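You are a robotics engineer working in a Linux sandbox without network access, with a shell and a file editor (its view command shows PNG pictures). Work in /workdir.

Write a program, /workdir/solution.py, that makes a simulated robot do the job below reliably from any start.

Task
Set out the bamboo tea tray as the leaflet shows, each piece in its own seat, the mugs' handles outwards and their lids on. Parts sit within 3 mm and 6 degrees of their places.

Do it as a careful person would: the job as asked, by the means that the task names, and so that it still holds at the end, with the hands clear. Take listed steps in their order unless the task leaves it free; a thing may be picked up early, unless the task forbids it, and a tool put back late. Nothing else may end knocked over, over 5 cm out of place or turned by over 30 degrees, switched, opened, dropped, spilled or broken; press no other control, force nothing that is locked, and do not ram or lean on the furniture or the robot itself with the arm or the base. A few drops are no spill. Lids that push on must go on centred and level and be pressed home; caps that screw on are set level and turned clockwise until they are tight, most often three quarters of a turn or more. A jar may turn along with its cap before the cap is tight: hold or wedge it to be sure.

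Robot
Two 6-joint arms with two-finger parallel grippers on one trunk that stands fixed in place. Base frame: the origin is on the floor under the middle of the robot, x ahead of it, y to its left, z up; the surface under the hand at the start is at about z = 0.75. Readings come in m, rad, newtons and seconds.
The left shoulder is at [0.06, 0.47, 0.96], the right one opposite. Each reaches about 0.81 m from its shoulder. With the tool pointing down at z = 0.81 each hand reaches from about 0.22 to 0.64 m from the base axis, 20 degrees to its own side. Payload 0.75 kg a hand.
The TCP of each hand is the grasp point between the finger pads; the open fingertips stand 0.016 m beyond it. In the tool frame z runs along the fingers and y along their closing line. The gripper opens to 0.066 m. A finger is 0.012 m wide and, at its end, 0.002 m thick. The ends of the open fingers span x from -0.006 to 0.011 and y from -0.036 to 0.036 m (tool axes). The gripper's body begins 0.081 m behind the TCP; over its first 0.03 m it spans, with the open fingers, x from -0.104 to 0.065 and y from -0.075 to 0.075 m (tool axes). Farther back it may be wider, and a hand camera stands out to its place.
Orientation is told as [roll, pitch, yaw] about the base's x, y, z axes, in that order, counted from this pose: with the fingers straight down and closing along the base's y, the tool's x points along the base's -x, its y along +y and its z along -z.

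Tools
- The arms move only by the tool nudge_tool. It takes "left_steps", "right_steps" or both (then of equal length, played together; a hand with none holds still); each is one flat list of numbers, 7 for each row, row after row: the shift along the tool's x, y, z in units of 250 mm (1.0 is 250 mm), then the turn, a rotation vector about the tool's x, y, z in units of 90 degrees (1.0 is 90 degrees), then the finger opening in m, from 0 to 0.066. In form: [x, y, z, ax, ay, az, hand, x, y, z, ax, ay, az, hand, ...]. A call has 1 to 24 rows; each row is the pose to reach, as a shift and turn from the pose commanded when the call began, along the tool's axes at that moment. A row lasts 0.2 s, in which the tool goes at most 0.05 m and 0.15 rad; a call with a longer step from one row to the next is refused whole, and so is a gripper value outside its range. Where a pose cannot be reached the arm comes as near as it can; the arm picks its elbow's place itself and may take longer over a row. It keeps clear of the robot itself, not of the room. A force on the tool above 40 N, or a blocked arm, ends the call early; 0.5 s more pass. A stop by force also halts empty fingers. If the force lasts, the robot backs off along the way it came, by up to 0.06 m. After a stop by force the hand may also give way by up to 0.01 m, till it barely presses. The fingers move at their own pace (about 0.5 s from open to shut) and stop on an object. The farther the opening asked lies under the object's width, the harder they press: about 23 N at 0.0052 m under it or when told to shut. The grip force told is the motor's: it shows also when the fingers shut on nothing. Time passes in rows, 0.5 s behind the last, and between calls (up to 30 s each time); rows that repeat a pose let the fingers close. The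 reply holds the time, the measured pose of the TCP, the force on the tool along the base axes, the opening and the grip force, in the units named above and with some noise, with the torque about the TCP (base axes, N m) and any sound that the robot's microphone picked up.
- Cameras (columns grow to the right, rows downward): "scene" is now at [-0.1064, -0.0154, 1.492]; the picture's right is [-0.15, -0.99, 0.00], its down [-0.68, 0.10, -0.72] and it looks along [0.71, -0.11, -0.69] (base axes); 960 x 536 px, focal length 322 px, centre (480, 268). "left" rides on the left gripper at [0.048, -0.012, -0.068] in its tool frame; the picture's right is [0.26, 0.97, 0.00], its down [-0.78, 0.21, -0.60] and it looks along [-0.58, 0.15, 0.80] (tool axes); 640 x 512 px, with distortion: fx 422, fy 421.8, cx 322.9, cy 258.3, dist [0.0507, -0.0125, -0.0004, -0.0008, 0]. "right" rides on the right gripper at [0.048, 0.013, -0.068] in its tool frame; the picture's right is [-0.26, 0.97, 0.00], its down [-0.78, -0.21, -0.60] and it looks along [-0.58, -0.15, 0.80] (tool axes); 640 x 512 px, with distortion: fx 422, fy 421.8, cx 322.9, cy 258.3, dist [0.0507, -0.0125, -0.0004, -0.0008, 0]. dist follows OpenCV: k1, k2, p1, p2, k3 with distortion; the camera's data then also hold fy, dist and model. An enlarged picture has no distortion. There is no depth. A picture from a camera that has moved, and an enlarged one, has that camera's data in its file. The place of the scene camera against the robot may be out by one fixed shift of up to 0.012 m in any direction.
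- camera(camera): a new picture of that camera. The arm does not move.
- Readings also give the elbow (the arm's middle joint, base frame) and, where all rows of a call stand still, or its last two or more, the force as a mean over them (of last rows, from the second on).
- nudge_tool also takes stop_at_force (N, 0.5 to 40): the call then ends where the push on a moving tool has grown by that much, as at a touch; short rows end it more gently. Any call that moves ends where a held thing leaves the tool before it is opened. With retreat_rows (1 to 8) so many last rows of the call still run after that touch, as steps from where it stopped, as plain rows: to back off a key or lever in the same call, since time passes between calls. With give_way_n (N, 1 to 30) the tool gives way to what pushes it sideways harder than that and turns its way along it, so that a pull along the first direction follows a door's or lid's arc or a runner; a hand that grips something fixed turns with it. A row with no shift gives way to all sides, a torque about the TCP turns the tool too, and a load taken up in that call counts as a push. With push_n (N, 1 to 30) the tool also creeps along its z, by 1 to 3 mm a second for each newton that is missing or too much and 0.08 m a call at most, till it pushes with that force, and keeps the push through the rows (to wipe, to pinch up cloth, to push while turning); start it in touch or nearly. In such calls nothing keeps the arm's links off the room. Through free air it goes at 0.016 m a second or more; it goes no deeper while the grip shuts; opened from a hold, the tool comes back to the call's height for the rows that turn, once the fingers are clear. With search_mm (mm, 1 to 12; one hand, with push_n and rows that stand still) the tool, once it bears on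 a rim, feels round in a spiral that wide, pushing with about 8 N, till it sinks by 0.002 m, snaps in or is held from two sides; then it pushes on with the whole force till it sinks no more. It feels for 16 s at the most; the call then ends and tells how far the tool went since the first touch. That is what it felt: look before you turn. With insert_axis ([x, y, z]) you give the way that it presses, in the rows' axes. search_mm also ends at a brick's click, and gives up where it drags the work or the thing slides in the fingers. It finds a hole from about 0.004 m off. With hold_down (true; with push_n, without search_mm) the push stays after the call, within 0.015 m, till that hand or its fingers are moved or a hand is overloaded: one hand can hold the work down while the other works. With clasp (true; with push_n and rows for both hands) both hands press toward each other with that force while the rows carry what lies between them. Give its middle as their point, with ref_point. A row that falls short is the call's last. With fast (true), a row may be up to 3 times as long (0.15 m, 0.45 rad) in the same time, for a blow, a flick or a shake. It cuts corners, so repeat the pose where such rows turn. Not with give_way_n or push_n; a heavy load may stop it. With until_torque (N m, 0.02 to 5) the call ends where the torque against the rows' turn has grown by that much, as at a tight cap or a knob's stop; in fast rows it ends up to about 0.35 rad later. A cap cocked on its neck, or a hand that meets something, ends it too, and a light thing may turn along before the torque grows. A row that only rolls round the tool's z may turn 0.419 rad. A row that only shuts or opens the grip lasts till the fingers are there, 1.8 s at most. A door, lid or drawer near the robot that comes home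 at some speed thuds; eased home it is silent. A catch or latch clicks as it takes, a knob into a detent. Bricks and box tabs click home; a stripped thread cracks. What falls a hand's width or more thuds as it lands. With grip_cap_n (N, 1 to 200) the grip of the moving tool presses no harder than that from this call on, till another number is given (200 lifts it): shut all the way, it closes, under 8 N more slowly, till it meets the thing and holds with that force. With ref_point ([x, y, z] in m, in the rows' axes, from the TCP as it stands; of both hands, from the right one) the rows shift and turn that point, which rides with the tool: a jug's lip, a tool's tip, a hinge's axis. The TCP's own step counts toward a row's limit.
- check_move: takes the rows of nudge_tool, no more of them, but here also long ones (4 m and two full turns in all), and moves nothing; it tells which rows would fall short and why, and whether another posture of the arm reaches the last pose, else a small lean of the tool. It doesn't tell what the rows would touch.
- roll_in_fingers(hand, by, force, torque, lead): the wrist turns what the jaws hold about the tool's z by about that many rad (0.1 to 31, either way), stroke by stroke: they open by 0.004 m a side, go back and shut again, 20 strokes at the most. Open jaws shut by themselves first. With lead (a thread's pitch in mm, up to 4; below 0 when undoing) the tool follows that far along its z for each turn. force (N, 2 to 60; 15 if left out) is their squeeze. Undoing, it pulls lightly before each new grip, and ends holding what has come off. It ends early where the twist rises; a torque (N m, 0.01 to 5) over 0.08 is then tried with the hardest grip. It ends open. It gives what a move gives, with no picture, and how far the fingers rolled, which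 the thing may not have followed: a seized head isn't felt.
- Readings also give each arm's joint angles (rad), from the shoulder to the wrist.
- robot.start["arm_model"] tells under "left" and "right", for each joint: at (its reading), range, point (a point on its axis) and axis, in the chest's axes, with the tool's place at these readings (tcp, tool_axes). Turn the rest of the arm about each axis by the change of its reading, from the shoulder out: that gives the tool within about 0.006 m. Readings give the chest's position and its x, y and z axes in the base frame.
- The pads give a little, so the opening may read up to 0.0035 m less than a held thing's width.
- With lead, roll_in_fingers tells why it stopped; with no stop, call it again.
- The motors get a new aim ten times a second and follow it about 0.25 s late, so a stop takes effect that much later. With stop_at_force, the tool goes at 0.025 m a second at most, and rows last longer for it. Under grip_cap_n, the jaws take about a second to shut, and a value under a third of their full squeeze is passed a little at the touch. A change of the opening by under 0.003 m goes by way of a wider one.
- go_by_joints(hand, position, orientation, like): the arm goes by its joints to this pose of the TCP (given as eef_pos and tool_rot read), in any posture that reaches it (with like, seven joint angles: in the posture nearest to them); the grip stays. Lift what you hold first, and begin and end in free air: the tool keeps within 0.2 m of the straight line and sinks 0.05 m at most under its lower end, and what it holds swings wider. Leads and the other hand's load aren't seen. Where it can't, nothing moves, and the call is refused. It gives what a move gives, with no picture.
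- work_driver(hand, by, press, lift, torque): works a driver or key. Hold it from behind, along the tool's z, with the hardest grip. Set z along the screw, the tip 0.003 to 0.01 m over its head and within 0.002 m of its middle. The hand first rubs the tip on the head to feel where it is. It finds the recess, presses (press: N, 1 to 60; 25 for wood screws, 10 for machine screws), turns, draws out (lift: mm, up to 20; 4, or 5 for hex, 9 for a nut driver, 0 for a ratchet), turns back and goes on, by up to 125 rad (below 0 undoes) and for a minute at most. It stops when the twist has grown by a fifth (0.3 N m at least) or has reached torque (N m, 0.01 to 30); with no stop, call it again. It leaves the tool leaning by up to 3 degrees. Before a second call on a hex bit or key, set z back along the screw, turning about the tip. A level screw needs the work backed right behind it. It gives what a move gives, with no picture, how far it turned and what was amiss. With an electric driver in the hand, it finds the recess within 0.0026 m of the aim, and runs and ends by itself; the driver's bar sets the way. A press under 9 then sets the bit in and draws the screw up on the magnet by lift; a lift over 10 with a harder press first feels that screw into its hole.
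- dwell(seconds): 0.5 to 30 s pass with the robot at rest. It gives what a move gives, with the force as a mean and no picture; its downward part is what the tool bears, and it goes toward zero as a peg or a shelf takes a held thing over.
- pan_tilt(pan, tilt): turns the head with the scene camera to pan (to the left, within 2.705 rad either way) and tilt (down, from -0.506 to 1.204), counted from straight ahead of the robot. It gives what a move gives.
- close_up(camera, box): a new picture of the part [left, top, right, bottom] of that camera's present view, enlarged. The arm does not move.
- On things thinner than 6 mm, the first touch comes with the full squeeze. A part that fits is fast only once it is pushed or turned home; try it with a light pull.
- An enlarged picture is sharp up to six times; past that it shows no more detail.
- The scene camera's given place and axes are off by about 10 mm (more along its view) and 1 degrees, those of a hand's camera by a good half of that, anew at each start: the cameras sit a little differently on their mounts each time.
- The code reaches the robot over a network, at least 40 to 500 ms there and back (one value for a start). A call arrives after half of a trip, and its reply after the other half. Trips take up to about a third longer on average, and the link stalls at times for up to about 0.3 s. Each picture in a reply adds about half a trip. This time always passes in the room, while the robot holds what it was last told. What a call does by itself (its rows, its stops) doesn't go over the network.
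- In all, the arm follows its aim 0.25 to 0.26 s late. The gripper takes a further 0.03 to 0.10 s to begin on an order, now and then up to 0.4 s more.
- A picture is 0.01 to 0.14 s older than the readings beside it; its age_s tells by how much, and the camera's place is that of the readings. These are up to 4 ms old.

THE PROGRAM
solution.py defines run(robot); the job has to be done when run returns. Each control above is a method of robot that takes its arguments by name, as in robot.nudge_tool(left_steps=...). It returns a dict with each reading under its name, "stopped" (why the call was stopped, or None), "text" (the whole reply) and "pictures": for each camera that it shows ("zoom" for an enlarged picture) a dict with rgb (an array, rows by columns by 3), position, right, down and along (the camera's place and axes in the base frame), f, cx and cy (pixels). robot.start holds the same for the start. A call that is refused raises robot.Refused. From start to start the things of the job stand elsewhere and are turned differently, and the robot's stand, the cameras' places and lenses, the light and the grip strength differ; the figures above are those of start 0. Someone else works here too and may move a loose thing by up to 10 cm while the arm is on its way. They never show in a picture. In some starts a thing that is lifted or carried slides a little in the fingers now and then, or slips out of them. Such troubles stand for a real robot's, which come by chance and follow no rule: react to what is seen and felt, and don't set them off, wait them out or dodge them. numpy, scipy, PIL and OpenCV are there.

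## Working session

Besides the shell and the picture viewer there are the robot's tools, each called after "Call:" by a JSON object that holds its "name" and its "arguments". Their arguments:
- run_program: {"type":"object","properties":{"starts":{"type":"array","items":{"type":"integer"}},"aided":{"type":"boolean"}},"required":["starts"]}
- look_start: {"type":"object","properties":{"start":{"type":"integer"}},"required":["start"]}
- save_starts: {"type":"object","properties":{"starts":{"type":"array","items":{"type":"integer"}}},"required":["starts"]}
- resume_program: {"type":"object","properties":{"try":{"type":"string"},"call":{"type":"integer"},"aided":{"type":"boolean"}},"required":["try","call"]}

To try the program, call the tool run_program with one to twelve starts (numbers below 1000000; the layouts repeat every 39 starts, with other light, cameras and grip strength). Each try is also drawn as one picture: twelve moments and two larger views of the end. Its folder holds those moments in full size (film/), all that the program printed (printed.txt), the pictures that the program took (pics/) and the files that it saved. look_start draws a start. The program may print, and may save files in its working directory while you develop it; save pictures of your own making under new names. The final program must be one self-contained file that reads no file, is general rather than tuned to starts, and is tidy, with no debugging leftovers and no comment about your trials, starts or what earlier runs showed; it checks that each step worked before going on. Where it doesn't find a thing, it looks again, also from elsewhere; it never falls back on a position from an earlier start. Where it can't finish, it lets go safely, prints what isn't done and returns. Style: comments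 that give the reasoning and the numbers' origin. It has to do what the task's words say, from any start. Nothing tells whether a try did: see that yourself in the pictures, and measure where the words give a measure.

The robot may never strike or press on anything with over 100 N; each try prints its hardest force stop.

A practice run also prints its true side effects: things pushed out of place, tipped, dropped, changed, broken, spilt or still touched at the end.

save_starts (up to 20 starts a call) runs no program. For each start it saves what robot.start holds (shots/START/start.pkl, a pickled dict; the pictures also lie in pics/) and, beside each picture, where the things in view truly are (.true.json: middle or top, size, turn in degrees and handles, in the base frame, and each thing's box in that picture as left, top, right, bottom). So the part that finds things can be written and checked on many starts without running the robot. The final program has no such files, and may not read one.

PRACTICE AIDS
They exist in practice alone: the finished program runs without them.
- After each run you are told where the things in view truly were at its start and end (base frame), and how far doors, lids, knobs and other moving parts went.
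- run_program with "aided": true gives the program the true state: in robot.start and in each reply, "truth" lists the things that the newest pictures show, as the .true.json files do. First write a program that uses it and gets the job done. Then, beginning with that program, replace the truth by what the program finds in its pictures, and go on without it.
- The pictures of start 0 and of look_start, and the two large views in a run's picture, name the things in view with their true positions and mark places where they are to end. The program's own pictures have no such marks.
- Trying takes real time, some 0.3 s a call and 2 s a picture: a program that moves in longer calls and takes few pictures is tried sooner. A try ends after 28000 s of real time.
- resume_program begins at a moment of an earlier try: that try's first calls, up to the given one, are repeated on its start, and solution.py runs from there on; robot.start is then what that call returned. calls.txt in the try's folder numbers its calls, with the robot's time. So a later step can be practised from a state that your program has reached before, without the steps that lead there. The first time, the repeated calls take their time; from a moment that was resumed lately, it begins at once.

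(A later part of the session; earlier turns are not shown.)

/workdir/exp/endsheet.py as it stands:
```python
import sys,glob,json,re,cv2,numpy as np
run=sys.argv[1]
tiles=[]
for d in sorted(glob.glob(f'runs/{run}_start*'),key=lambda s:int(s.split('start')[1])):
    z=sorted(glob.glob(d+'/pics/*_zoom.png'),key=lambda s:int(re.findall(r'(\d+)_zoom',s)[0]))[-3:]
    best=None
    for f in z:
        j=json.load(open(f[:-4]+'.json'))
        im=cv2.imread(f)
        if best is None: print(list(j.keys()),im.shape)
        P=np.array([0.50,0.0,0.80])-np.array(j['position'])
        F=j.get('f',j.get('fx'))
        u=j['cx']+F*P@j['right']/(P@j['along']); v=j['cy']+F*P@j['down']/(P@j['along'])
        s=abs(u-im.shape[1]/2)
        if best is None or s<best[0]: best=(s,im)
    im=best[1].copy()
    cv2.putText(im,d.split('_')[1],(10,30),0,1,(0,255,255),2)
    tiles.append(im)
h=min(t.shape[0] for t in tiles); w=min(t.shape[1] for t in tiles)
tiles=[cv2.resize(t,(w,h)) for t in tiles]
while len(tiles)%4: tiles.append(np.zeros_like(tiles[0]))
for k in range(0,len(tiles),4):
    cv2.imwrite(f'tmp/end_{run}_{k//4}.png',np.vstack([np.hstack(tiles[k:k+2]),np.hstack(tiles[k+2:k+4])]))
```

View /workdir/tmp/lean_026.png

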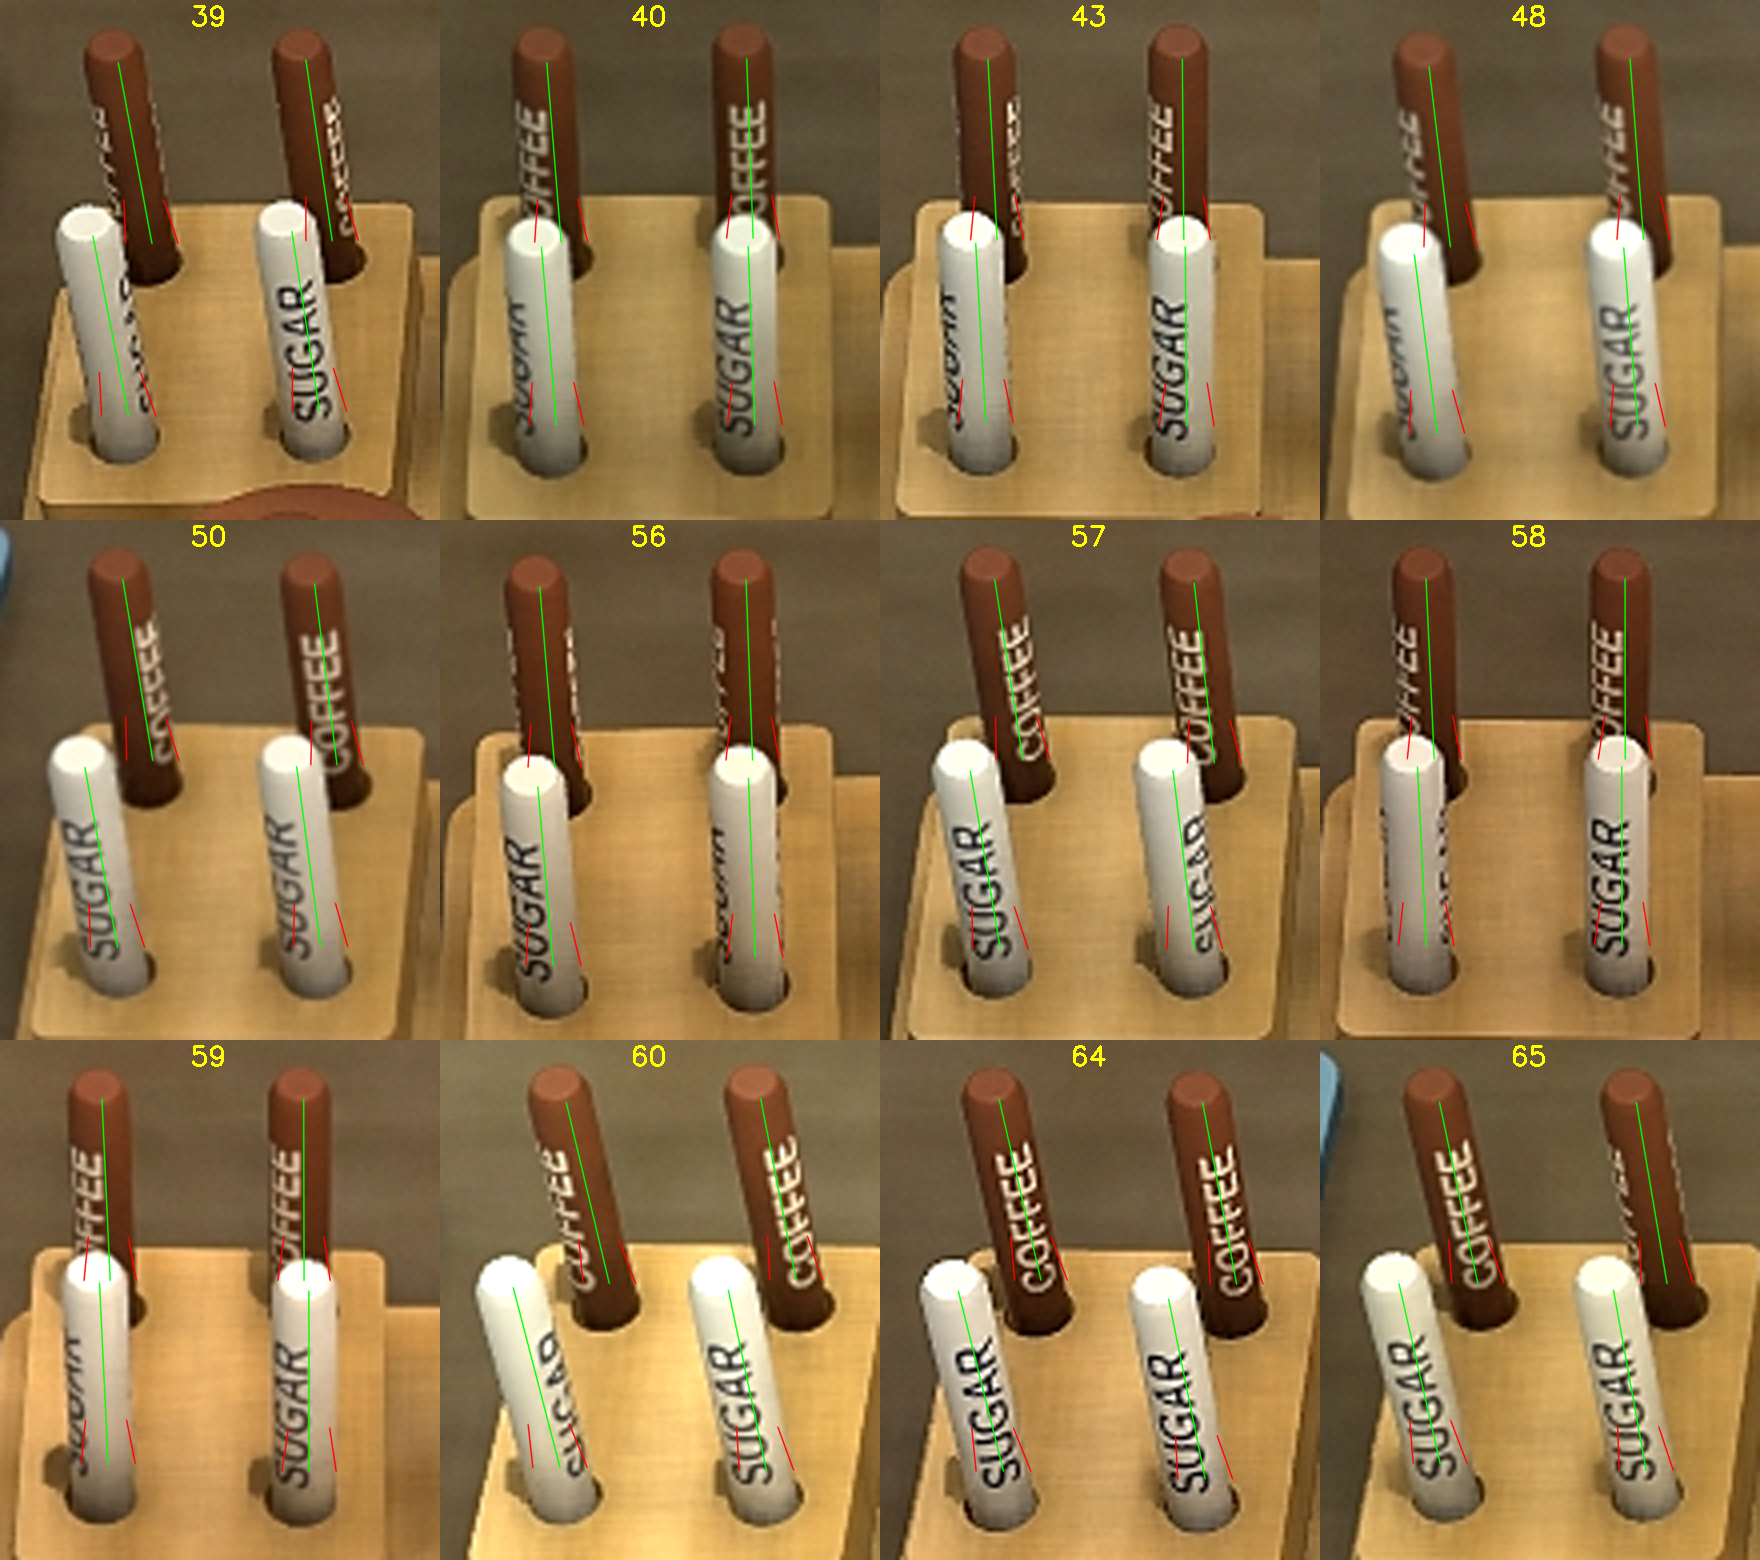

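Call:
{"name": "run_program", "arguments": {"starts": [62,66,67,68,70,73,80,81,84,86,88,90]}}

```text
start 62: the program ran to its end; ended at 1832 s after 1076 calls; force stops 0; side effects: none; picture: runs/027_start62/film.png
truly, at the start (base frame, m): bamboo tea tray middle [0.44, 0.005, 0.77], turned -90.0 degrees; infuser mug middle [0.55, 0.397, 0.801], turned 1.0 degrees; tea infuser middle [0.275, 0.397, 0.79], turned -26.0 degrees; wooden mug lid middle [0.357, 0.52, 0.764], turned 154.0 degrees; tray spoon middle [0.549, 0.486, 0.756], turned 72.0 degrees; infuser mug middle [0.643, 0.268, 0.793], turned -99.0 degrees; tea infuser middle [0.265, 0.139, 0.782], turned 174.0 degrees; wooden mug lid middle [0.332, 0.241, 0.772], turned -89.0 degrees; tray spoon middle [0.52, 0.32, 0.771], turned -89.0 degrees; tea organiser middle [0.54, -0.312, 0.778], turned -90.0 degrees; divider middle [0.385, -0.222, 0.784], turned -90.0 degrees; milk portion middle [0.228, -0.427, 0.766], turned 89.0 degrees; divider middle [0.385, -0.272, 0.784], turned -90.0 degrees; milk portion middle [0.385, -0.4, 0.771], turned -90.0 degrees; breakfast tea carton middle [0.465, -0.312, 0.79], turned -90.0 degrees; masala tea carton middle [0.465, -0.39, 0.79], turned -90.0 degrees
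truly, at the end (base frame, m): bamboo tea tray middle [0.44, 0.005, 0.77], turned -90.0 degrees; infuser mug middle [0.379, 0.118, 0.801], turned 90.0 degrees; tea infuser middle [0.378, 0.101, 0.823], turned -55.0 degrees; wooden mug lid middle [0.379, -0.091, 0.863], turned -86.0 degrees; tray spoon middle [0.39, -0.02, 0.767], turned -89.0 degrees; infuser mug middle [0.379, -0.109, 0.801], turned -90.0 degrees; tea infuser middle [0.379, -0.092, 0.823], turned -124.0 degrees; wooden mug lid middle [0.378, 0.102, 0.863], turned -104.0 degrees; tray spoon middle [0.391, 0.029, 0.767], turned -90.0 degrees; tea organiser middle [0.515, 0.001, 0.776], turned 90.0 degrees; divider middle [0.515, 0.027, 0.786], turned 90.0 degrees; milk portion middle [0.472, -0.123, 0.769], turned 10.0 degrees; divider middle [0.515, -0.023, 0.786], turned 90.0 degrees; milk portion middle [0.53, -0.122, 0.769], turned 44.0 degrees; breakfast tea carton middle [0.516, 0.052, 0.792], turned 90.0 degrees; masala tea carton middle [0.514, 0.002, 0.792], turned 90.0 degrees

start 66: the program ran to its end; ended at 2057 s after 1077 calls; force stops 0; side effects: none; picture: runs/027_start66/film.png
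truly, at the start (base frame, m): bamboo tea tray middle [0.49, 0.005, 0.77], turned -90.0 degrees; infuser mug middle [0.634, 0.537, 0.793], turned 121.0 degrees; tea infuser middle [0.43, 0.524, 0.782], turned -32.0 degrees; wooden mug lid middle [0.324, 0.438, 0.772], turned -120.0 degrees; tray spoon middle [0.296, 0.315, 0.759], turned 165.0 degrees; infuser mug middle [0.596, 0.246, 0.801], turned 0.0 degrees; tea infuser middle [0.289, 0.071, 0.782], turned 134.0 degrees; wooden mug lid middle [0.437, 0.383, 0.772], turned 56.0 degrees; tray spoon middle [0.467, 0.264, 0.764], turned -93.0 degrees; tea organiser middle [0.59, -0.312, 0.778], turned -90.0 degrees; divider middle [0.435, -0.222, 0.784], turned -90.0 degrees; milk portion middle [0.435, -0.33, 0.771], turned -90.0 degrees; divider middle [0.435, -0.272, 0.784], turned -90.0 degrees; milk portion middle [0.435, -0.4, 0.771], turned -90.0 degrees; breakfast tea carton middle [0.323, -0.484, 0.782], turned 70.0 degrees; masala tea carton middle [0.515, -0.39, 0.79], turned -90.0 degrees
truly, at the end (base frame, m): bamboo tea tray middle [0.454, 0.0, 0.77], turned -91.0 degrees; infuser mug middle [0.393, 0.112, 0.801], turned 89.0 degrees; tea infuser middle [0.393, 0.096, 0.823], turned -86.0 degrees; wooden mug lid middle [0.391, -0.095, 0.863], turned 1.0 degrees; tray spoon middle [0.403, -0.023, 0.767], turned -91.0 degrees; infuser mug middle [0.392, -0.113, 0.801], turned -91.0 degrees; tea infuser middle [0.392, -0.096, 0.823], turned -71.0 degrees; wooden mug lid middle [0.393, 0.097, 0.863], turned 27.0 degrees; tray spoon middle [0.404, 0.026, 0.767], turned -91.0 degrees; tea organiser middle [0.529, -0.005, 0.776], turned 89.0 degrees; divider middle [0.528, 0.019, 0.786], turned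 -91.0 degrees; milk portion middle [0.485, -0.129, 0.769], turned -64.0 degrees; divider middle [0.528, -0.03, 0.786], turned 89.0 degrees; milk portion middle [0.543, -0.13, 0.769], turned 150.0 degrees; breakfast tea carton middle [0.53, 0.044, 0.792], turned 89.0 degrees; masala tea carton middle [0.529, -0.004, 0.792], turned 89.0 degrees

start 67: the program ran to its end; ended at 1903 s after 1009 calls; force stops 0; side effects: none; picture: runs/027_start67/film.png
truly, at the start (base frame, m): bamboo tea tray middle [0.44, 0.005, 0.77], turned -90.0 degrees; infuser mug middle [0.64, 0.24, 0.793], turned 90.0 degrees; tea infuser middle [0.444, 0.415, 0.79], turned -129.0 degrees; wooden mug lid middle [0.325, 0.398, 0.772], turned -90.0 degrees; tray spoon middle [0.282, 0.073, 0.756], turned 1.0 degrees; infuser mug middle [0.306, 0.277, 0.801], turned 5.0 degrees; tea infuser middle [0.427, 0.246, 0.79], turned -90.0 degrees; wooden mug lid middle [0.365, 0.528, 0.764], turned 126.0 degrees; tray spoon middle [0.551, 0.41, 0.762], turned -153.0 degrees; tea organiser middle [0.54, -0.312, 0.778], turned -90.0 degrees; divider middle [0.385, -0.222, 0.784], turned -90.0 degrees; milk portion middle [0.385, -0.33, 0.771], turned -90.0 degrees; divider middle [0.385, -0.272, 0.784], turned -90.0 degrees; milk portion middle [0.304, -0.514, 0.763], turned 121.0 degrees; breakfast tea carton middle [0.465, -0.312, 0.79], turned -90.0 degrees; masala tea carton middle [0.465, -0.39, 0.79], turned -90.0 degrees
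truly, at the end (base frame, m): bamboo tea tray middle [0.44, 0.003, 0.77], turned -90.0 degrees; infuser mug middle [0.379, 0.114, 0.801], turned 90.0 degrees; tea infuser middle [0.379, -0.093, 0.823], turned -9.0 degrees; wooden mug lid middle [0.379, -0.092, 0.863], turned 30.0 degrees; tray spoon middle [0.391, -0.021, 0.767], turned -90.0 degrees; infuser mug middle [0.38, -0.109, 0.801], turned -90.0 degrees; tea infuser middle [0.379, 0.099, 0.823], turned -105.0 degrees; wooden mug lid middle [0.378, 0.099, 0.863], turned 66.0 degrees; tray spoon middle [0.391, 0.028, 0.767], turned -90.0 degrees; tea organiser middle [0.515, -0.001, 0.776], turned 90.0 degrees; divider middle [0.515, 0.024, 0.786], turned -90.0 degrees; milk portion middle [0.472, -0.124, 0.769], turned -60.0 degrees; milk portion middle [0.531, -0.125, 0.769], turned 75.0 degrees; breakfast tea carton middle [0.516, 0.049, 0.792], turned 89.0 degrees; masala tea carton middle [0.516, 0.0, 0.792], turned 89.0 degrees; mint tea carton middle [0.516, -0.05, 0.792], turned -91.0 degrees

start 68: the program ran to its end; ended at 2023 s after 1092 calls; force stops 0; side effects: none; picture: runs/027_start68/film.png
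truly, at the start (base frame, m): bamboo tea tray middle [0.44, 0.055, 0.77], turned -90.0 degrees; infuser mug middle [0.577, 0.581, 0.793], turned -26.0 degrees; tea infuser middle [0.402, 0.526, 0.782], turned 36.0 degrees; wooden mug lid middle [0.266, 0.485, 0.772], turned 174.0 degrees; tray spoon middle [0.355, 0.372, 0.771], turned -90.0 degrees; infuser mug middle [0.549, 0.296, 0.801], turned 170.0 degrees; tea infuser middle [0.427, 0.296, 0.79], turned -90.0 degrees; wooden mug lid middle [0.269, 0.295, 0.772], turned 146.0 degrees; tray spoon middle [0.583, 0.424, 0.761], turned 79.0 degrees; tea organiser middle [0.54, -0.262, 0.778], turned -90.0 degrees; divider middle [0.385, -0.172, 0.784], turned -90.0 degrees; milk portion middle [0.385, -0.28, 0.771], turned -90.0 degrees; divider middle [0.385, -0.222, 0.784], turned -90.0 degrees; milk portion middle [0.385, -0.35, 0.771], turned -90.0 degrees; breakfast tea carton middle [0.465, -0.262, 0.79], turned -90.0 degrees; masala tea carton middle [0.465, -0.34, 0.79], turned -90.0 degrees
truly, at the end (base frame, m): bamboo tea tray middle [0.44, 0.055, 0.77], turned -90.0 degrees; infuser mug middle [0.377, -0.058, 0.801], turned -90.0 degrees; tea infuser middle [0.377, -0.042, 0.823], turned 113.0 degrees; wooden mug lid middle [0.377, -0.042, 0.863], turned -19.0 degrees; tray spoon middle [0.39, 0.031, 0.767], turned -90.0 degrees; infuser mug middle [0.377, 0.167, 0.801], turned 90.0 degrees; tea infuser middle [0.377, 0.151, 0.823], turned -103.0 degrees; wooden mug lid middle [0.377, 0.152, 0.863], turned 147.0 degrees; tray spoon middle [0.39, 0.078, 0.767], turned -90.0 degrees; tea organiser middle [0.515, 0.051, 0.776], turned -91.0 degrees; divider middle [0.515, 0.075, 0.786], turned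 -90.0 degrees; milk portion middle [0.471, -0.073, 0.769], turned 47.0 degrees; divider middle [0.515, 0.025, 0.786], turned -91.0 degrees; milk portion middle [0.53, -0.073, 0.769], turned 133.0 degrees; breakfast tea carton middle [0.515, 0.1, 0.792], turned -90.0 degrees; masala tea carton middle [0.515, 0.051, 0.792], turned 90.0 degrees

start 70: the program ran to its end; ended at 1981 s after 1095 calls; force stops 0; side effects: none; picture: runs/027_start70/film.png
truly, at the start (base frame, m): bamboo tea tray middle [0.44, 0.005, 0.77], turned -90.0 degrees; infuser mug middle [0.563, 0.412, 0.801], turned 129.0 degrees; tea infuser middle [0.39, 0.401, 0.79], turned -163.0 degrees; wooden mug lid middle [0.407, 0.508, 0.764], turned 74.0 degrees; tray spoon middle [0.249, 0.291, 0.756], turned -177.0 degrees; infuser mug middle [0.647, 0.254, 0.793], turned 90.0 degrees; tea infuser middle [0.456, 0.244, 0.79], turned -61.0 degrees; wooden mug lid middle [0.247, 0.429, 0.768], turned -5.0 degrees; tray spoon middle [0.515, 0.322, 0.771], turned -90.0 degrees; tea organiser middle [0.54, -0.312, 0.778], turned -90.0 degrees; divider middle [0.385, -0.222, 0.784], turned -90.0 degrees; milk portion middle [0.305, -0.504, 0.763], turned 116.0 degrees; divider middle [0.385, -0.272, 0.784], turned -90.0 degrees; milk portion middle [0.274, -0.149, 0.763], turned -158.0 degrees; breakfast tea carton middle [0.603, -0.065, 0.782], turned 173.0 degrees; masala tea carton middle [0.465, -0.39, 0.79], turned -90.0 degrees
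truly, at the end (base frame, m): bamboo tea tray middle [0.44, 0.005, 0.77], turned -90.0 degrees; infuser mug middle [0.378, -0.106, 0.801], turned -90.0 degrees; tea infuser middle [0.377, 0.102, 0.823], turned 50.0 degrees; wooden mug lid middle [0.377, 0.102, 0.863], turned 29.0 degrees; tray spoon middle [0.391, 0.029, 0.767], turned -90.0 degrees; infuser mug middle [0.378, 0.117, 0.801], turned 90.0 degrees; tea infuser middle [0.377, -0.091, 0.823], turned 69.0 degrees; wooden mug lid middle [0.378, -0.091, 0.863], turned 83.0 degrees; tray spoon middle [0.39, -0.018, 0.767], turned -90.0 degrees; tea organiser middle [0.514, 0.001, 0.776], turned 90.0 degrees; divider middle [0.514, 0.025, 0.786], turned -90.0 degrees; milk portion middle [0.531, -0.123, 0.769], turned 42.0 degrees; divider middle [0.514, -0.025, 0.786], turned 90.0 degrees; milk portion middle [0.472, -0.123, 0.769], turned -115.0 degrees; breakfast tea carton middle [0.515, 0.049, 0.792], turned -91.0 degrees; masala tea carton middle [0.515, 0.001, 0.792], turned 89.0 degrees
Looking anew at 1613 s: stopped in row 9 (left hand): the held thing left the tool; the commanded pose is now the measured one.

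start 73: the program ran to its end; ended at 1783 s after 1068 calls; force stops 0; side effects: none; picture: runs/027_start73/film.png
truly, at the start (base frame, m): bamboo tea tray middle [0.44, 0.005, 0.77], turned -90.0 degrees; infuser mug middle [0.546, 0.398, 0.801], turned 0.0 degrees; tea infuser middle [0.534, 0.519, 0.782], turned 35.0 degrees; wooden mug lid middle [0.305, 0.449, 0.77], turned 103.0 degrees; tray spoon middle [0.355, 0.322, 0.771], turned -90.0 degrees; infuser mug middle [0.546, 0.246, 0.801], turned 0.0 degrees; tea infuser middle [0.393, 0.439, 0.79], turned 97.0 degrees; wooden mug lid middle [0.249, 0.187, 0.765], turned -82.0 degrees; tray spoon middle [0.515, 0.322, 0.771], turned -90.0 degrees; tea organiser middle [0.54, -0.312, 0.778], turned -90.0 degrees; divider middle [0.385, -0.222, 0.784], turned -90.0 degrees; milk portion middle [0.385, -0.33, 0.771], turned -90.0 degrees; divider middle [0.385, -0.272, 0.784], turned -90.0 degrees; milk portion middle [0.28, -0.464, 0.767], turned -1.0 degrees; breakfast tea carton middle [0.605, -0.077, 0.782], turned 173.0 degrees; masala tea carton middle [0.636, -0.153, 0.782], turned -19.0 degrees
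truly, at the end (base frame, m): bamboo tea tray middle [0.44, 0.005, 0.77], turned -90.0 degrees; infuser mug middle [0.378, 0.117, 0.801], turned 90.0 degrees; tea infuser middle [0.378, 0.1, 0.823], turned 36.0 degrees; wooden mug lid middle [0.378, -0.091, 0.863], turned -72.0 degrees; tray spoon middle [0.39, 0.029, 0.767], turned -90.0 degrees; infuser mug middle [0.379, -0.108, 0.801], turned -90.0 degrees; tea infuser middle [0.379, -0.091, 0.823], turned -147.0 degrees; wooden mug lid middle [0.378, 0.101, 0.863], turned -133.0 degrees; tray spoon middle [0.39, -0.018, 0.767], turned -90.0 degrees; tea organiser middle [0.516, 0.001, 0.776], turned 90.0 degrees; divider middle [0.516, 0.025, 0.786], turned -90.0 degrees; milk portion middle [0.531, -0.123, 0.769], turned 152.0 degrees; divider middle [0.516, -0.024, 0.786], turned 90.0 degrees; milk portion middle [0.473, -0.123, 0.769], turned 73.0 degrees; breakfast tea carton middle [0.517, 0.05, 0.792], turned -90.0 degrees; masala tea carton middle [0.516, 0.002, 0.792], turned 90.0 degrees

start 80: the program ran to its end; ended at 1866 s after 1087 calls; force stops 0; side effects: none; picture: runs/027_start80/film.png
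truly, at the start (base frame, m): bamboo tea tray middle [0.44, -0.045, 0.77], turned -90.0 degrees; infuser mug middle [0.553, 0.428, 0.793], turned -165.0 degrees; tea infuser middle [0.436, 0.192, 0.79], turned 170.0 degrees; wooden mug lid middle [0.274, 0.374, 0.772], turned 15.0 degrees; tray spoon middle [0.355, 0.272, 0.771], turned -90.0 degrees; infuser mug middle [0.548, 0.192, 0.801], turned 90.0 degrees; tea infuser middle [0.42, 0.434, 0.782], turned -5.0 degrees; wooden mug lid middle [0.325, 0.196, 0.772], turned -90.0 degrees; tray spoon middle [0.548, 0.339, 0.764], turned 98.0 degrees; tea organiser middle [0.54, -0.362, 0.778], turned -90.0 degrees; divider middle [0.385, -0.272, 0.784], turned -90.0 degrees; milk portion middle [0.238, -0.105, 0.763], turned 80.0 degrees; divider middle [0.385, -0.322, 0.784], turned -90.0 degrees; milk portion middle [0.294, -0.54, 0.763], turned -146.0 degrees; breakfast tea carton middle [0.465, -0.362, 0.79], turned -90.0 degrees; masala tea carton middle [0.465, -0.44, 0.79], turned -90.0 degrees
truly, at the end (base frame, m): bamboo tea tray middle [0.44, -0.045, 0.77], turned -90.0 degrees; infuser mug middle [0.379, -0.157, 0.801], turned -90.0 degrees; tea infuser middle [0.378, 0.051, 0.823], turned 141.0 degrees; wooden mug lid middle [0.378, -0.141, 0.863], turned 177.0 degrees; tray spoon middle [0.389, -0.02, 0.767], turned -90.0 degrees; infuser mug middle [0.378, 0.067, 0.801], turned 90.0 degrees; tea infuser middle [0.378, -0.14, 0.823], turned 104.0 degrees; wooden mug lid middle [0.379, 0.05, 0.863], turned -107.0 degrees; tray spoon middle [0.391, -0.069, 0.767], turned -90.0 degrees; tea organiser middle [0.515, -0.048, 0.776], turned 90.0 degrees; divider middle [0.515, -0.023, 0.786], turned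 90.0 degrees; milk portion middle [0.472, -0.174, 0.769], turned 81.0 degrees; divider middle [0.515, -0.073, 0.786], turned 90.0 degrees; milk portion middle [0.53, -0.174, 0.769], turned -10.0 degrees; breakfast tea carton middle [0.516, 0.0, 0.792], turned 90.0 degrees; masala tea carton middle [0.514, -0.048, 0.792], turned 90.0 degrees

start 81: the program ran to its end; ended at 1847 s after 1034 calls; force stops 0; side effects: none; picture: runs/027_start81/film.png
truly, at the start (base frame, m): bamboo tea tray middle [0.49, -0.095, 0.77], turned -90.0 degrees; infuser mug middle [0.621, 0.321, 0.801], turned 75.0 degrees; tea infuser middle [0.484, 0.404, 0.782], turned 86.0 degrees; wooden mug lid middle [0.3, 0.329, 0.769], turned 13.0 degrees; tray spoon middle [0.305, 0.065, 0.756], turned -159.0 degrees; infuser mug middle [0.596, 0.146, 0.801], turned 0.0 degrees; tea infuser middle [0.358, 0.184, 0.79], turned 79.0 degrees; wooden mug lid middle [0.405, 0.286, 0.772], turned -68.0 degrees; tray spoon middle [0.5, 0.26, 0.768], turned -176.0 degrees; tea organiser middle [0.59, -0.412, 0.778], turned -90.0 degrees; divider middle [0.435, -0.322, 0.784], turned -90.0 degrees; milk portion middle [0.341, -0.592, 0.763], turned -120.0 degrees; divider middle [0.435, -0.372, 0.784], turned -90.0 degrees; milk portion middle [0.435, -0.5, 0.771], turned -90.0 degrees; breakfast tea carton middle [0.666, -0.185, 0.782], turned 56.0 degrees; masala tea carton middle [0.515, -0.49, 0.79], turned -90.0 degrees
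truly, at the end (base frame, m): bamboo tea tray middle [0.458, -0.099, 0.77], turned -90.0 degrees; infuser mug middle [0.397, 0.012, 0.801], turned 90.0 degrees; tea infuser middle [0.397, -0.004, 0.823], turned -72.0 degrees; wooden mug lid middle [0.395, -0.195, 0.863], turned 148.0 degrees; tray spoon middle [0.408, -0.075, 0.767], turned -90.0 degrees; infuser mug middle [0.395, -0.212, 0.801], turned -91.0 degrees; tea infuser middle [0.395, -0.195, 0.823], turned -175.0 degrees; wooden mug lid middle [0.397, -0.004, 0.863], turned 53.0 degrees; tray spoon middle [0.408, -0.123, 0.767], turned -90.0 degrees; tea organiser middle [0.533, -0.103, 0.776], turned 89.0 degrees; divider middle [0.532, -0.128, 0.786], turned 89.0 degrees; milk portion middle [0.488, -0.227, 0.769], turned -60.0 degrees; divider middle [0.534, -0.078, 0.786], turned 89.0 degrees; milk portion middle [0.546, -0.228, 0.769], turned -60.0 degrees; breakfast tea carton middle [0.533, -0.054, 0.792], turned 89.0 degrees; masala tea carton middle [0.532, -0.103, 0.792], turned 89.0 degrees

start 84: the program ran to its end; ended at 3956 s after 1788 calls; force stops 0; side effects: none; picture: runs/027_start84/film.png
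truly, at the start (base frame, m): bamboo tea tray middle [0.49, 0.105, 0.77], turned -90.0 degrees; infuser mug middle [0.549, 0.452, 0.801], turned -97.0 degrees; tea infuser middle [0.556, 0.584, 0.782], turned -179.0 degrees; wooden mug lid middle [0.322, 0.502, 0.772], turned -128.0 degrees; tray spoon middle [0.465, 0.539, 0.761], turned -172.0 degrees; infuser mug middle [0.596, 0.346, 0.801], turned 0.0 degrees; tea infuser middle [0.477, 0.346, 0.79], turned -90.0 degrees; wooden mug lid middle [0.316, 0.16, 0.764], turned -7.0 degrees; tray spoon middle [0.681, 0.362, 0.756], turned -175.0 degrees; tea organiser middle [0.59, -0.212, 0.778], turned -90.0 degrees; divider middle [0.435, -0.122, 0.784], turned -90.0 degrees; milk portion middle [0.325, -0.395, 0.763], turned -94.0 degrees; divider middle [0.435, -0.172, 0.784], turned -90.0 degrees; milk portion middle [0.435, -0.3, 0.771], turned -90.0 degrees; breakfast tea carton middle [0.515, -0.212, 0.79], turned -90.0 degrees; masala tea carton middle [0.515, -0.29, 0.79], turned -90.0 degrees
truly, at the end (base frame, m): bamboo tea tray middle [0.45, 0.109, 0.77], turned -91.0 degrees; infuser mug middle [0.389, 0.221, 0.801], turned 89.0 degrees; tea infuser middle [0.387, 0.014, 0.823], turned -35.0 degrees; wooden mug lid middle [0.389, 0.205, 0.863], turned -160.0 degrees; tray spoon middle [0.401, 0.133, 0.767], turned -91.0 degrees; infuser mug middle [0.387, -0.002, 0.801], turned -91.0 degrees; tea infuser middle [0.389, 0.205, 0.823], turned -121.0 degrees; wooden mug lid middle [0.387, 0.015, 0.863], turned -44.0 degrees; tray spoon middle [0.398, 0.085, 0.767], turned -91.0 degrees; tea organiser middle [0.525, 0.103, 0.776], turned -91.0 degrees; divider middle [0.525, 0.128, 0.786], turned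 89.0 degrees; milk portion middle [0.538, -0.02, 0.769], turned 129.0 degrees; divider middle [0.525, 0.078, 0.786], turned 90.0 degrees; milk portion middle [0.48, -0.02, 0.769], turned 15.0 degrees; breakfast tea carton middle [0.527, 0.153, 0.792], turned -91.0 degrees; masala tea carton middle [0.524, 0.102, 0.792], turned -90.0 degrees
Looking anew at 808 s: something has been moved.
Looking anew at 1310 s: something has been moved.
Looking anew at 2122 s: something has been moved.
Looking anew at 2153 s: something has been moved.
Looking anew at 2875 s: the left hand missed the spoon.

start 86: the program ran to its end; ended at 1873 s after 1047 calls; force stops 0; side effects: none; picture: runs/027_start86/film.png
truly, at the start (base frame, m): bamboo tea tray middle [0.44, -0.045, 0.77], turned -90.0 degrees; infuser mug middle [0.59, 0.471, 0.793], turned 151.0 degrees; tea infuser middle [0.427, 0.348, 0.79], turned -90.0 degrees; wooden mug lid middle [0.388, 0.471, 0.764], turned -76.0 degrees; tray spoon middle [0.247, 0.309, 0.756], turned 172.0 degrees; infuser mug middle [0.599, 0.223, 0.801], turned -2.0 degrees; tea infuser middle [0.427, 0.196, 0.79], turned -90.0 degrees; wooden mug lid middle [0.34, 0.272, 0.772], turned 136.0 degrees; tray spoon middle [0.578, 0.34, 0.762], turned 81.0 degrees; tea organiser middle [0.54, -0.362, 0.778], turned -90.0 degrees; divider middle [0.385, -0.272, 0.784], turned -90.0 degrees; milk portion middle [0.267, -0.091, 0.763], turned -12.0 degrees; divider middle [0.385, -0.322, 0.784], turned -90.0 degrees; milk portion middle [0.385, -0.45, 0.771], turned -90.0 degrees; breakfast tea carton middle [0.622, -0.137, 0.782], turned 77.0 degrees; masala tea carton middle [0.274, -0.521, 0.782], turned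 -148.0 degrees
truly, at the end (base frame, m): bamboo tea tray middle [0.44, -0.045, 0.77], turned -90.0 degrees; infuser mug middle [0.378, 0.066, 0.801], turned 90.0 degrees; tea infuser middle [0.377, -0.143, 0.823], turned 63.0 degrees; wooden mug lid middle [0.377, -0.143, 0.863], turned 57.0 degrees; tray spoon middle [0.39, -0.069, 0.767], turned -90.0 degrees; infuser mug middle [0.378, -0.157, 0.801], turned -90.0 degrees; tea infuser middle [0.378, 0.05, 0.823], turned -106.0 degrees; wooden mug lid middle [0.377, 0.051, 0.863], turned 106.0 degrees; tray spoon middle [0.39, -0.021, 0.767], turned -90.0 degrees; tea organiser middle [0.515, -0.05, 0.776], turned 90.0 degrees; divider middle [0.516, -0.025, 0.786], turned 90.0 degrees; milk portion middle [0.473, -0.173, 0.769], turned -119.0 degrees; divider middle [0.515, -0.075, 0.786], turned 90.0 degrees; milk portion middle [0.53, -0.174, 0.769], turned -46.0 degrees; breakfast tea carton middle [0.515, -0.001, 0.792], turned 90.0 degrees; masala tea carton middle [0.516, -0.049, 0.792], turned 90.0 degrees
Looking anew at 1048 s: stopped in row 13 (right hand): the held thing left the tool; the commanded pose is now the measured one.

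start 88: the program ran to its end; ended at 2019 s after 1200 calls; force stops 0; side effects: none; picture: runs/027_start88/film.png
truly, at the start (base frame, m): bamboo tea tray middle [0.44, 0.105, 0.77], turned -90.0 degrees; infuser mug middle [0.546, 0.498, 0.801], turned 0.0 degrees; tea infuser middle [0.429, 0.535, 0.79], turned -105.0 degrees; wooden mug lid middle [0.325, 0.498, 0.772], turned -90.0 degrees; tray spoon middle [0.311, 0.326, 0.763], turned -79.0 degrees; infuser mug middle [0.62, 0.332, 0.799], turned -172.0 degrees; tea infuser middle [0.472, 0.331, 0.79], turned 87.0 degrees; wooden mug lid middle [0.553, 0.603, 0.764], turned -72.0 degrees; tray spoon middle [0.262, 0.5, 0.761], turned -4.0 degrees; tea organiser middle [0.54, -0.212, 0.778], turned -90.0 degrees; divider middle [0.385, -0.122, 0.784], turned -90.0 degrees; milk portion middle [0.259, 0.025, 0.763], turned -137.0 degrees; divider middle [0.385, -0.172, 0.784], turned -90.0 degrees; milk portion middle [0.303, -0.376, 0.763], turned 167.0 degrees; breakfast tea carton middle [0.465, -0.212, 0.79], turned -90.0 degrees; masala tea carton middle [0.465, -0.29, 0.79], turned -90.0 degrees
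truly, at the end (base frame, m): bamboo tea tray middle [0.44, 0.105, 0.77], turned -90.0 degrees; infuser mug middle [0.378, -0.008, 0.801], turned -90.0 degrees; tea infuser middle [0.378, 0.008, 0.823], turned 59.0 degrees; wooden mug lid middle [0.378, 0.009, 0.863], turned 106.0 degrees; tray spoon middle [0.391, 0.081, 0.767], turned -90.0 degrees; infuser mug middle [0.378, 0.217, 0.801], turned 90.0 degrees; tea infuser middle [0.378, 0.2, 0.823], turned 62.0 degrees; wooden mug lid middle [0.378, 0.2, 0.863], turned 94.0 degrees; tray spoon middle [0.392, 0.127, 0.767], turned -90.0 degrees; tea organiser middle [0.514, 0.101, 0.776], turned 90.0 degrees; divider middle [0.514, 0.076, 0.786], turned -89.0 degrees; milk portion middle [0.472, -0.023, 0.769], turned 60.0 degrees; divider middle [0.514, 0.126, 0.786], turned -90.0 degrees; milk portion middle [0.53, -0.023, 0.769], turned 2.0 degrees; breakfast tea carton middle [0.514, 0.151, 0.792], turned -90.0 degrees; masala tea carton middle [0.515, 0.101, 0.792], turned 91.0 degrees
Looking anew at 1420 s: the spoon cannot be set down as it is held.
Looking anew at 1583 s: the mug is not where it was.

start 90: the program ran to its end; ended at 1712 s after 1063 calls; force stops 0; side effects: none; picture: runs/027_start90/film.png
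truly, at the start (base frame, m): bamboo tea tray middle [0.44, 0.155, 0.77], turned -90.0 degrees; infuser mug middle [0.494, 0.507, 0.801], turned -25.0 degrees; tea infuser middle [0.297, 0.58, 0.79], turned 117.0 degrees; wooden mug lid middle [0.514, 0.683, 0.764], turned -151.0 degrees; tray spoon middle [0.355, 0.472, 0.771], turned -90.0 degrees; infuser mug middle [0.599, 0.385, 0.801], turned 1.0 degrees; tea infuser middle [0.427, 0.396, 0.79], turned -90.0 degrees; wooden mug lid middle [0.325, 0.396, 0.772], turned -90.0 degrees; tray spoon middle [0.25, 0.303, 0.756], turned 13.0 degrees; tea organiser middle [0.54, -0.162, 0.778], turned -90.0 degrees; divider middle [0.385, -0.072, 0.784], turned -90.0 degrees; milk portion middle [0.385, -0.18, 0.771], turned -90.0 degrees; divider middle [0.385, -0.122, 0.784], turned -90.0 degrees; milk portion middle [0.258, -0.336, 0.763], turned 81.0 degrees; breakfast tea carton middle [0.26, -0.009, 0.782], turned 59.0 degrees; masala tea carton middle [0.465, -0.24, 0.79], turned -90.0 degrees
truly, at the end (base frame, m): bamboo tea tray middle [0.44, 0.155, 0.77], turned -90.0 degrees; infuser mug middle [0.378, 0.044, 0.801], turned -90.0 degrees; tea infuser middle [0.377, 0.06, 0.823], turned 37.0 degrees; wooden mug lid middle [0.378, 0.252, 0.863], turned 144.0 degrees; tray spoon middle [0.391, 0.179, 0.767], turned -90.0 degrees; infuser mug middle [0.378, 0.267, 0.801], turned 90.0 degrees; tea infuser middle [0.379, 0.252, 0.823], turned -103.0 degrees; wooden mug lid middle [0.377, 0.06, 0.863], turned -121.0 degrees; tray spoon middle [0.39, 0.131, 0.767], turned -90.0 degrees; tea organiser middle [0.515, 0.151, 0.776], turned -90.0 degrees; divider middle [0.516, 0.175, 0.786], turned -90.0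 degrees; milk portion middle [0.473, 0.027, 0.769], turned -33.0 degrees; divider middle [0.515, 0.125, 0.786], turned -90.0 degrees; milk portion middle [0.53, 0.027, 0.769], turned -41.0 degrees; breakfast tea carton middle [0.516, 0.201, 0.792], turned 90.0 degrees; masala tea carton middle [0.515, 0.15, 0.792], turned 90.0 degrees
Looking anew at 811 s: the milk is not where it was.
Looking anew at 1242 s: stopped in row 8 (left hand): the held thing left the tool; the commanded pose is now the measured one.
Looking anew at 1430 s: stopped in row 8 (left hand): the held thing left the tool; the commanded pose is now the measured one.
```

```bash
cd /workdir; cmp solution.py tmp/solution_026.py && cmp solution.py runs/027_start90/solution.py && echo same; python3 exp/endsheet.py 027 | tail -1; python3 exp/lean.py 027; grep -H . runs/026_start*/printed.txt runs/027_start*/printed.txt | cut -c1-170
```

```text
same
['position', 'right', 'down', 'along', 'f', 'cx', 'cy', 'age_s'] (536, 960, 3)
runs/026_start40/printed.txt:Looking anew at 1046 s: stopped in row 8 (left hand): the held thing left the tool; the commanded pose is now the measured one.
runs/026_start40/printed.txt:Looking anew at 1198 s: stopped in row 9 (left hand): the held thing left the tool; the commanded pose is now the measured one.
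runs/026_start43/printed.txt:Looking anew at 1737 s: stopped in row 20 (right hand): the held thing left the tool; the commanded pose is now the measured one.
runs/026_start48/printed.txt:Looking anew at 1346 s: the mug is not where it was.
runs/026_start50/printed.txt:Looking anew at 1567 s: the left hand missed the infuser.
runs/026_start57/printed.txt:Looking anew at 1213 s: the left hand missed the spoon.
runs/026_start64/printed.txt:Looking anew at 1546 s: the left hand was held up.
runs/027_start70/printed.txt:Looking anew at 1613 s: stopped in row 9 (left hand): the held thing left the tool; the commanded pose is now the measured one.
runs/027_start84/printed.txt:Looking anew at 808 s: something has been moved.
runs/027_start84/printed.txt:Looking anew at 1310 s: something has been moved.
runs/027_start84/printed.txt:Looking anew at 2122 s: something has been moved.
runs/027_start84/printed.txt:Looking anew at 2153 s: something has been moved.
runs/027_start84/printed.txt:Looking anew at 2875 s: the left hand missed the spoon.
runs/027_start86/printed.txt:Looking anew at 1048 s: stopped in row 13 (right hand): the held thing left the tool; the commanded pose is now the measured one.
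runs/027_start88/printed.txt:Looking anew at 1420 s: the spoon cannot be set down as it is held.
runs/027_start88/printed.txt:Looking anew at 1583 s: the mug is not where it was.
runs/027_start90/printed.txt:Looking anew at 811 s: the milk is not where it was.
runs/027_start90/printed.txt:Looking anew at 1242 s: stopped in row 8 (left hand): the held thing left the tool; the commanded pose is now the measured one.
runs/027_start90/printed.txt:Looking anew at 1430 s: stopped in row 8 (left hand): the held thing left the tool; the commanded pose is now the measured one.
```

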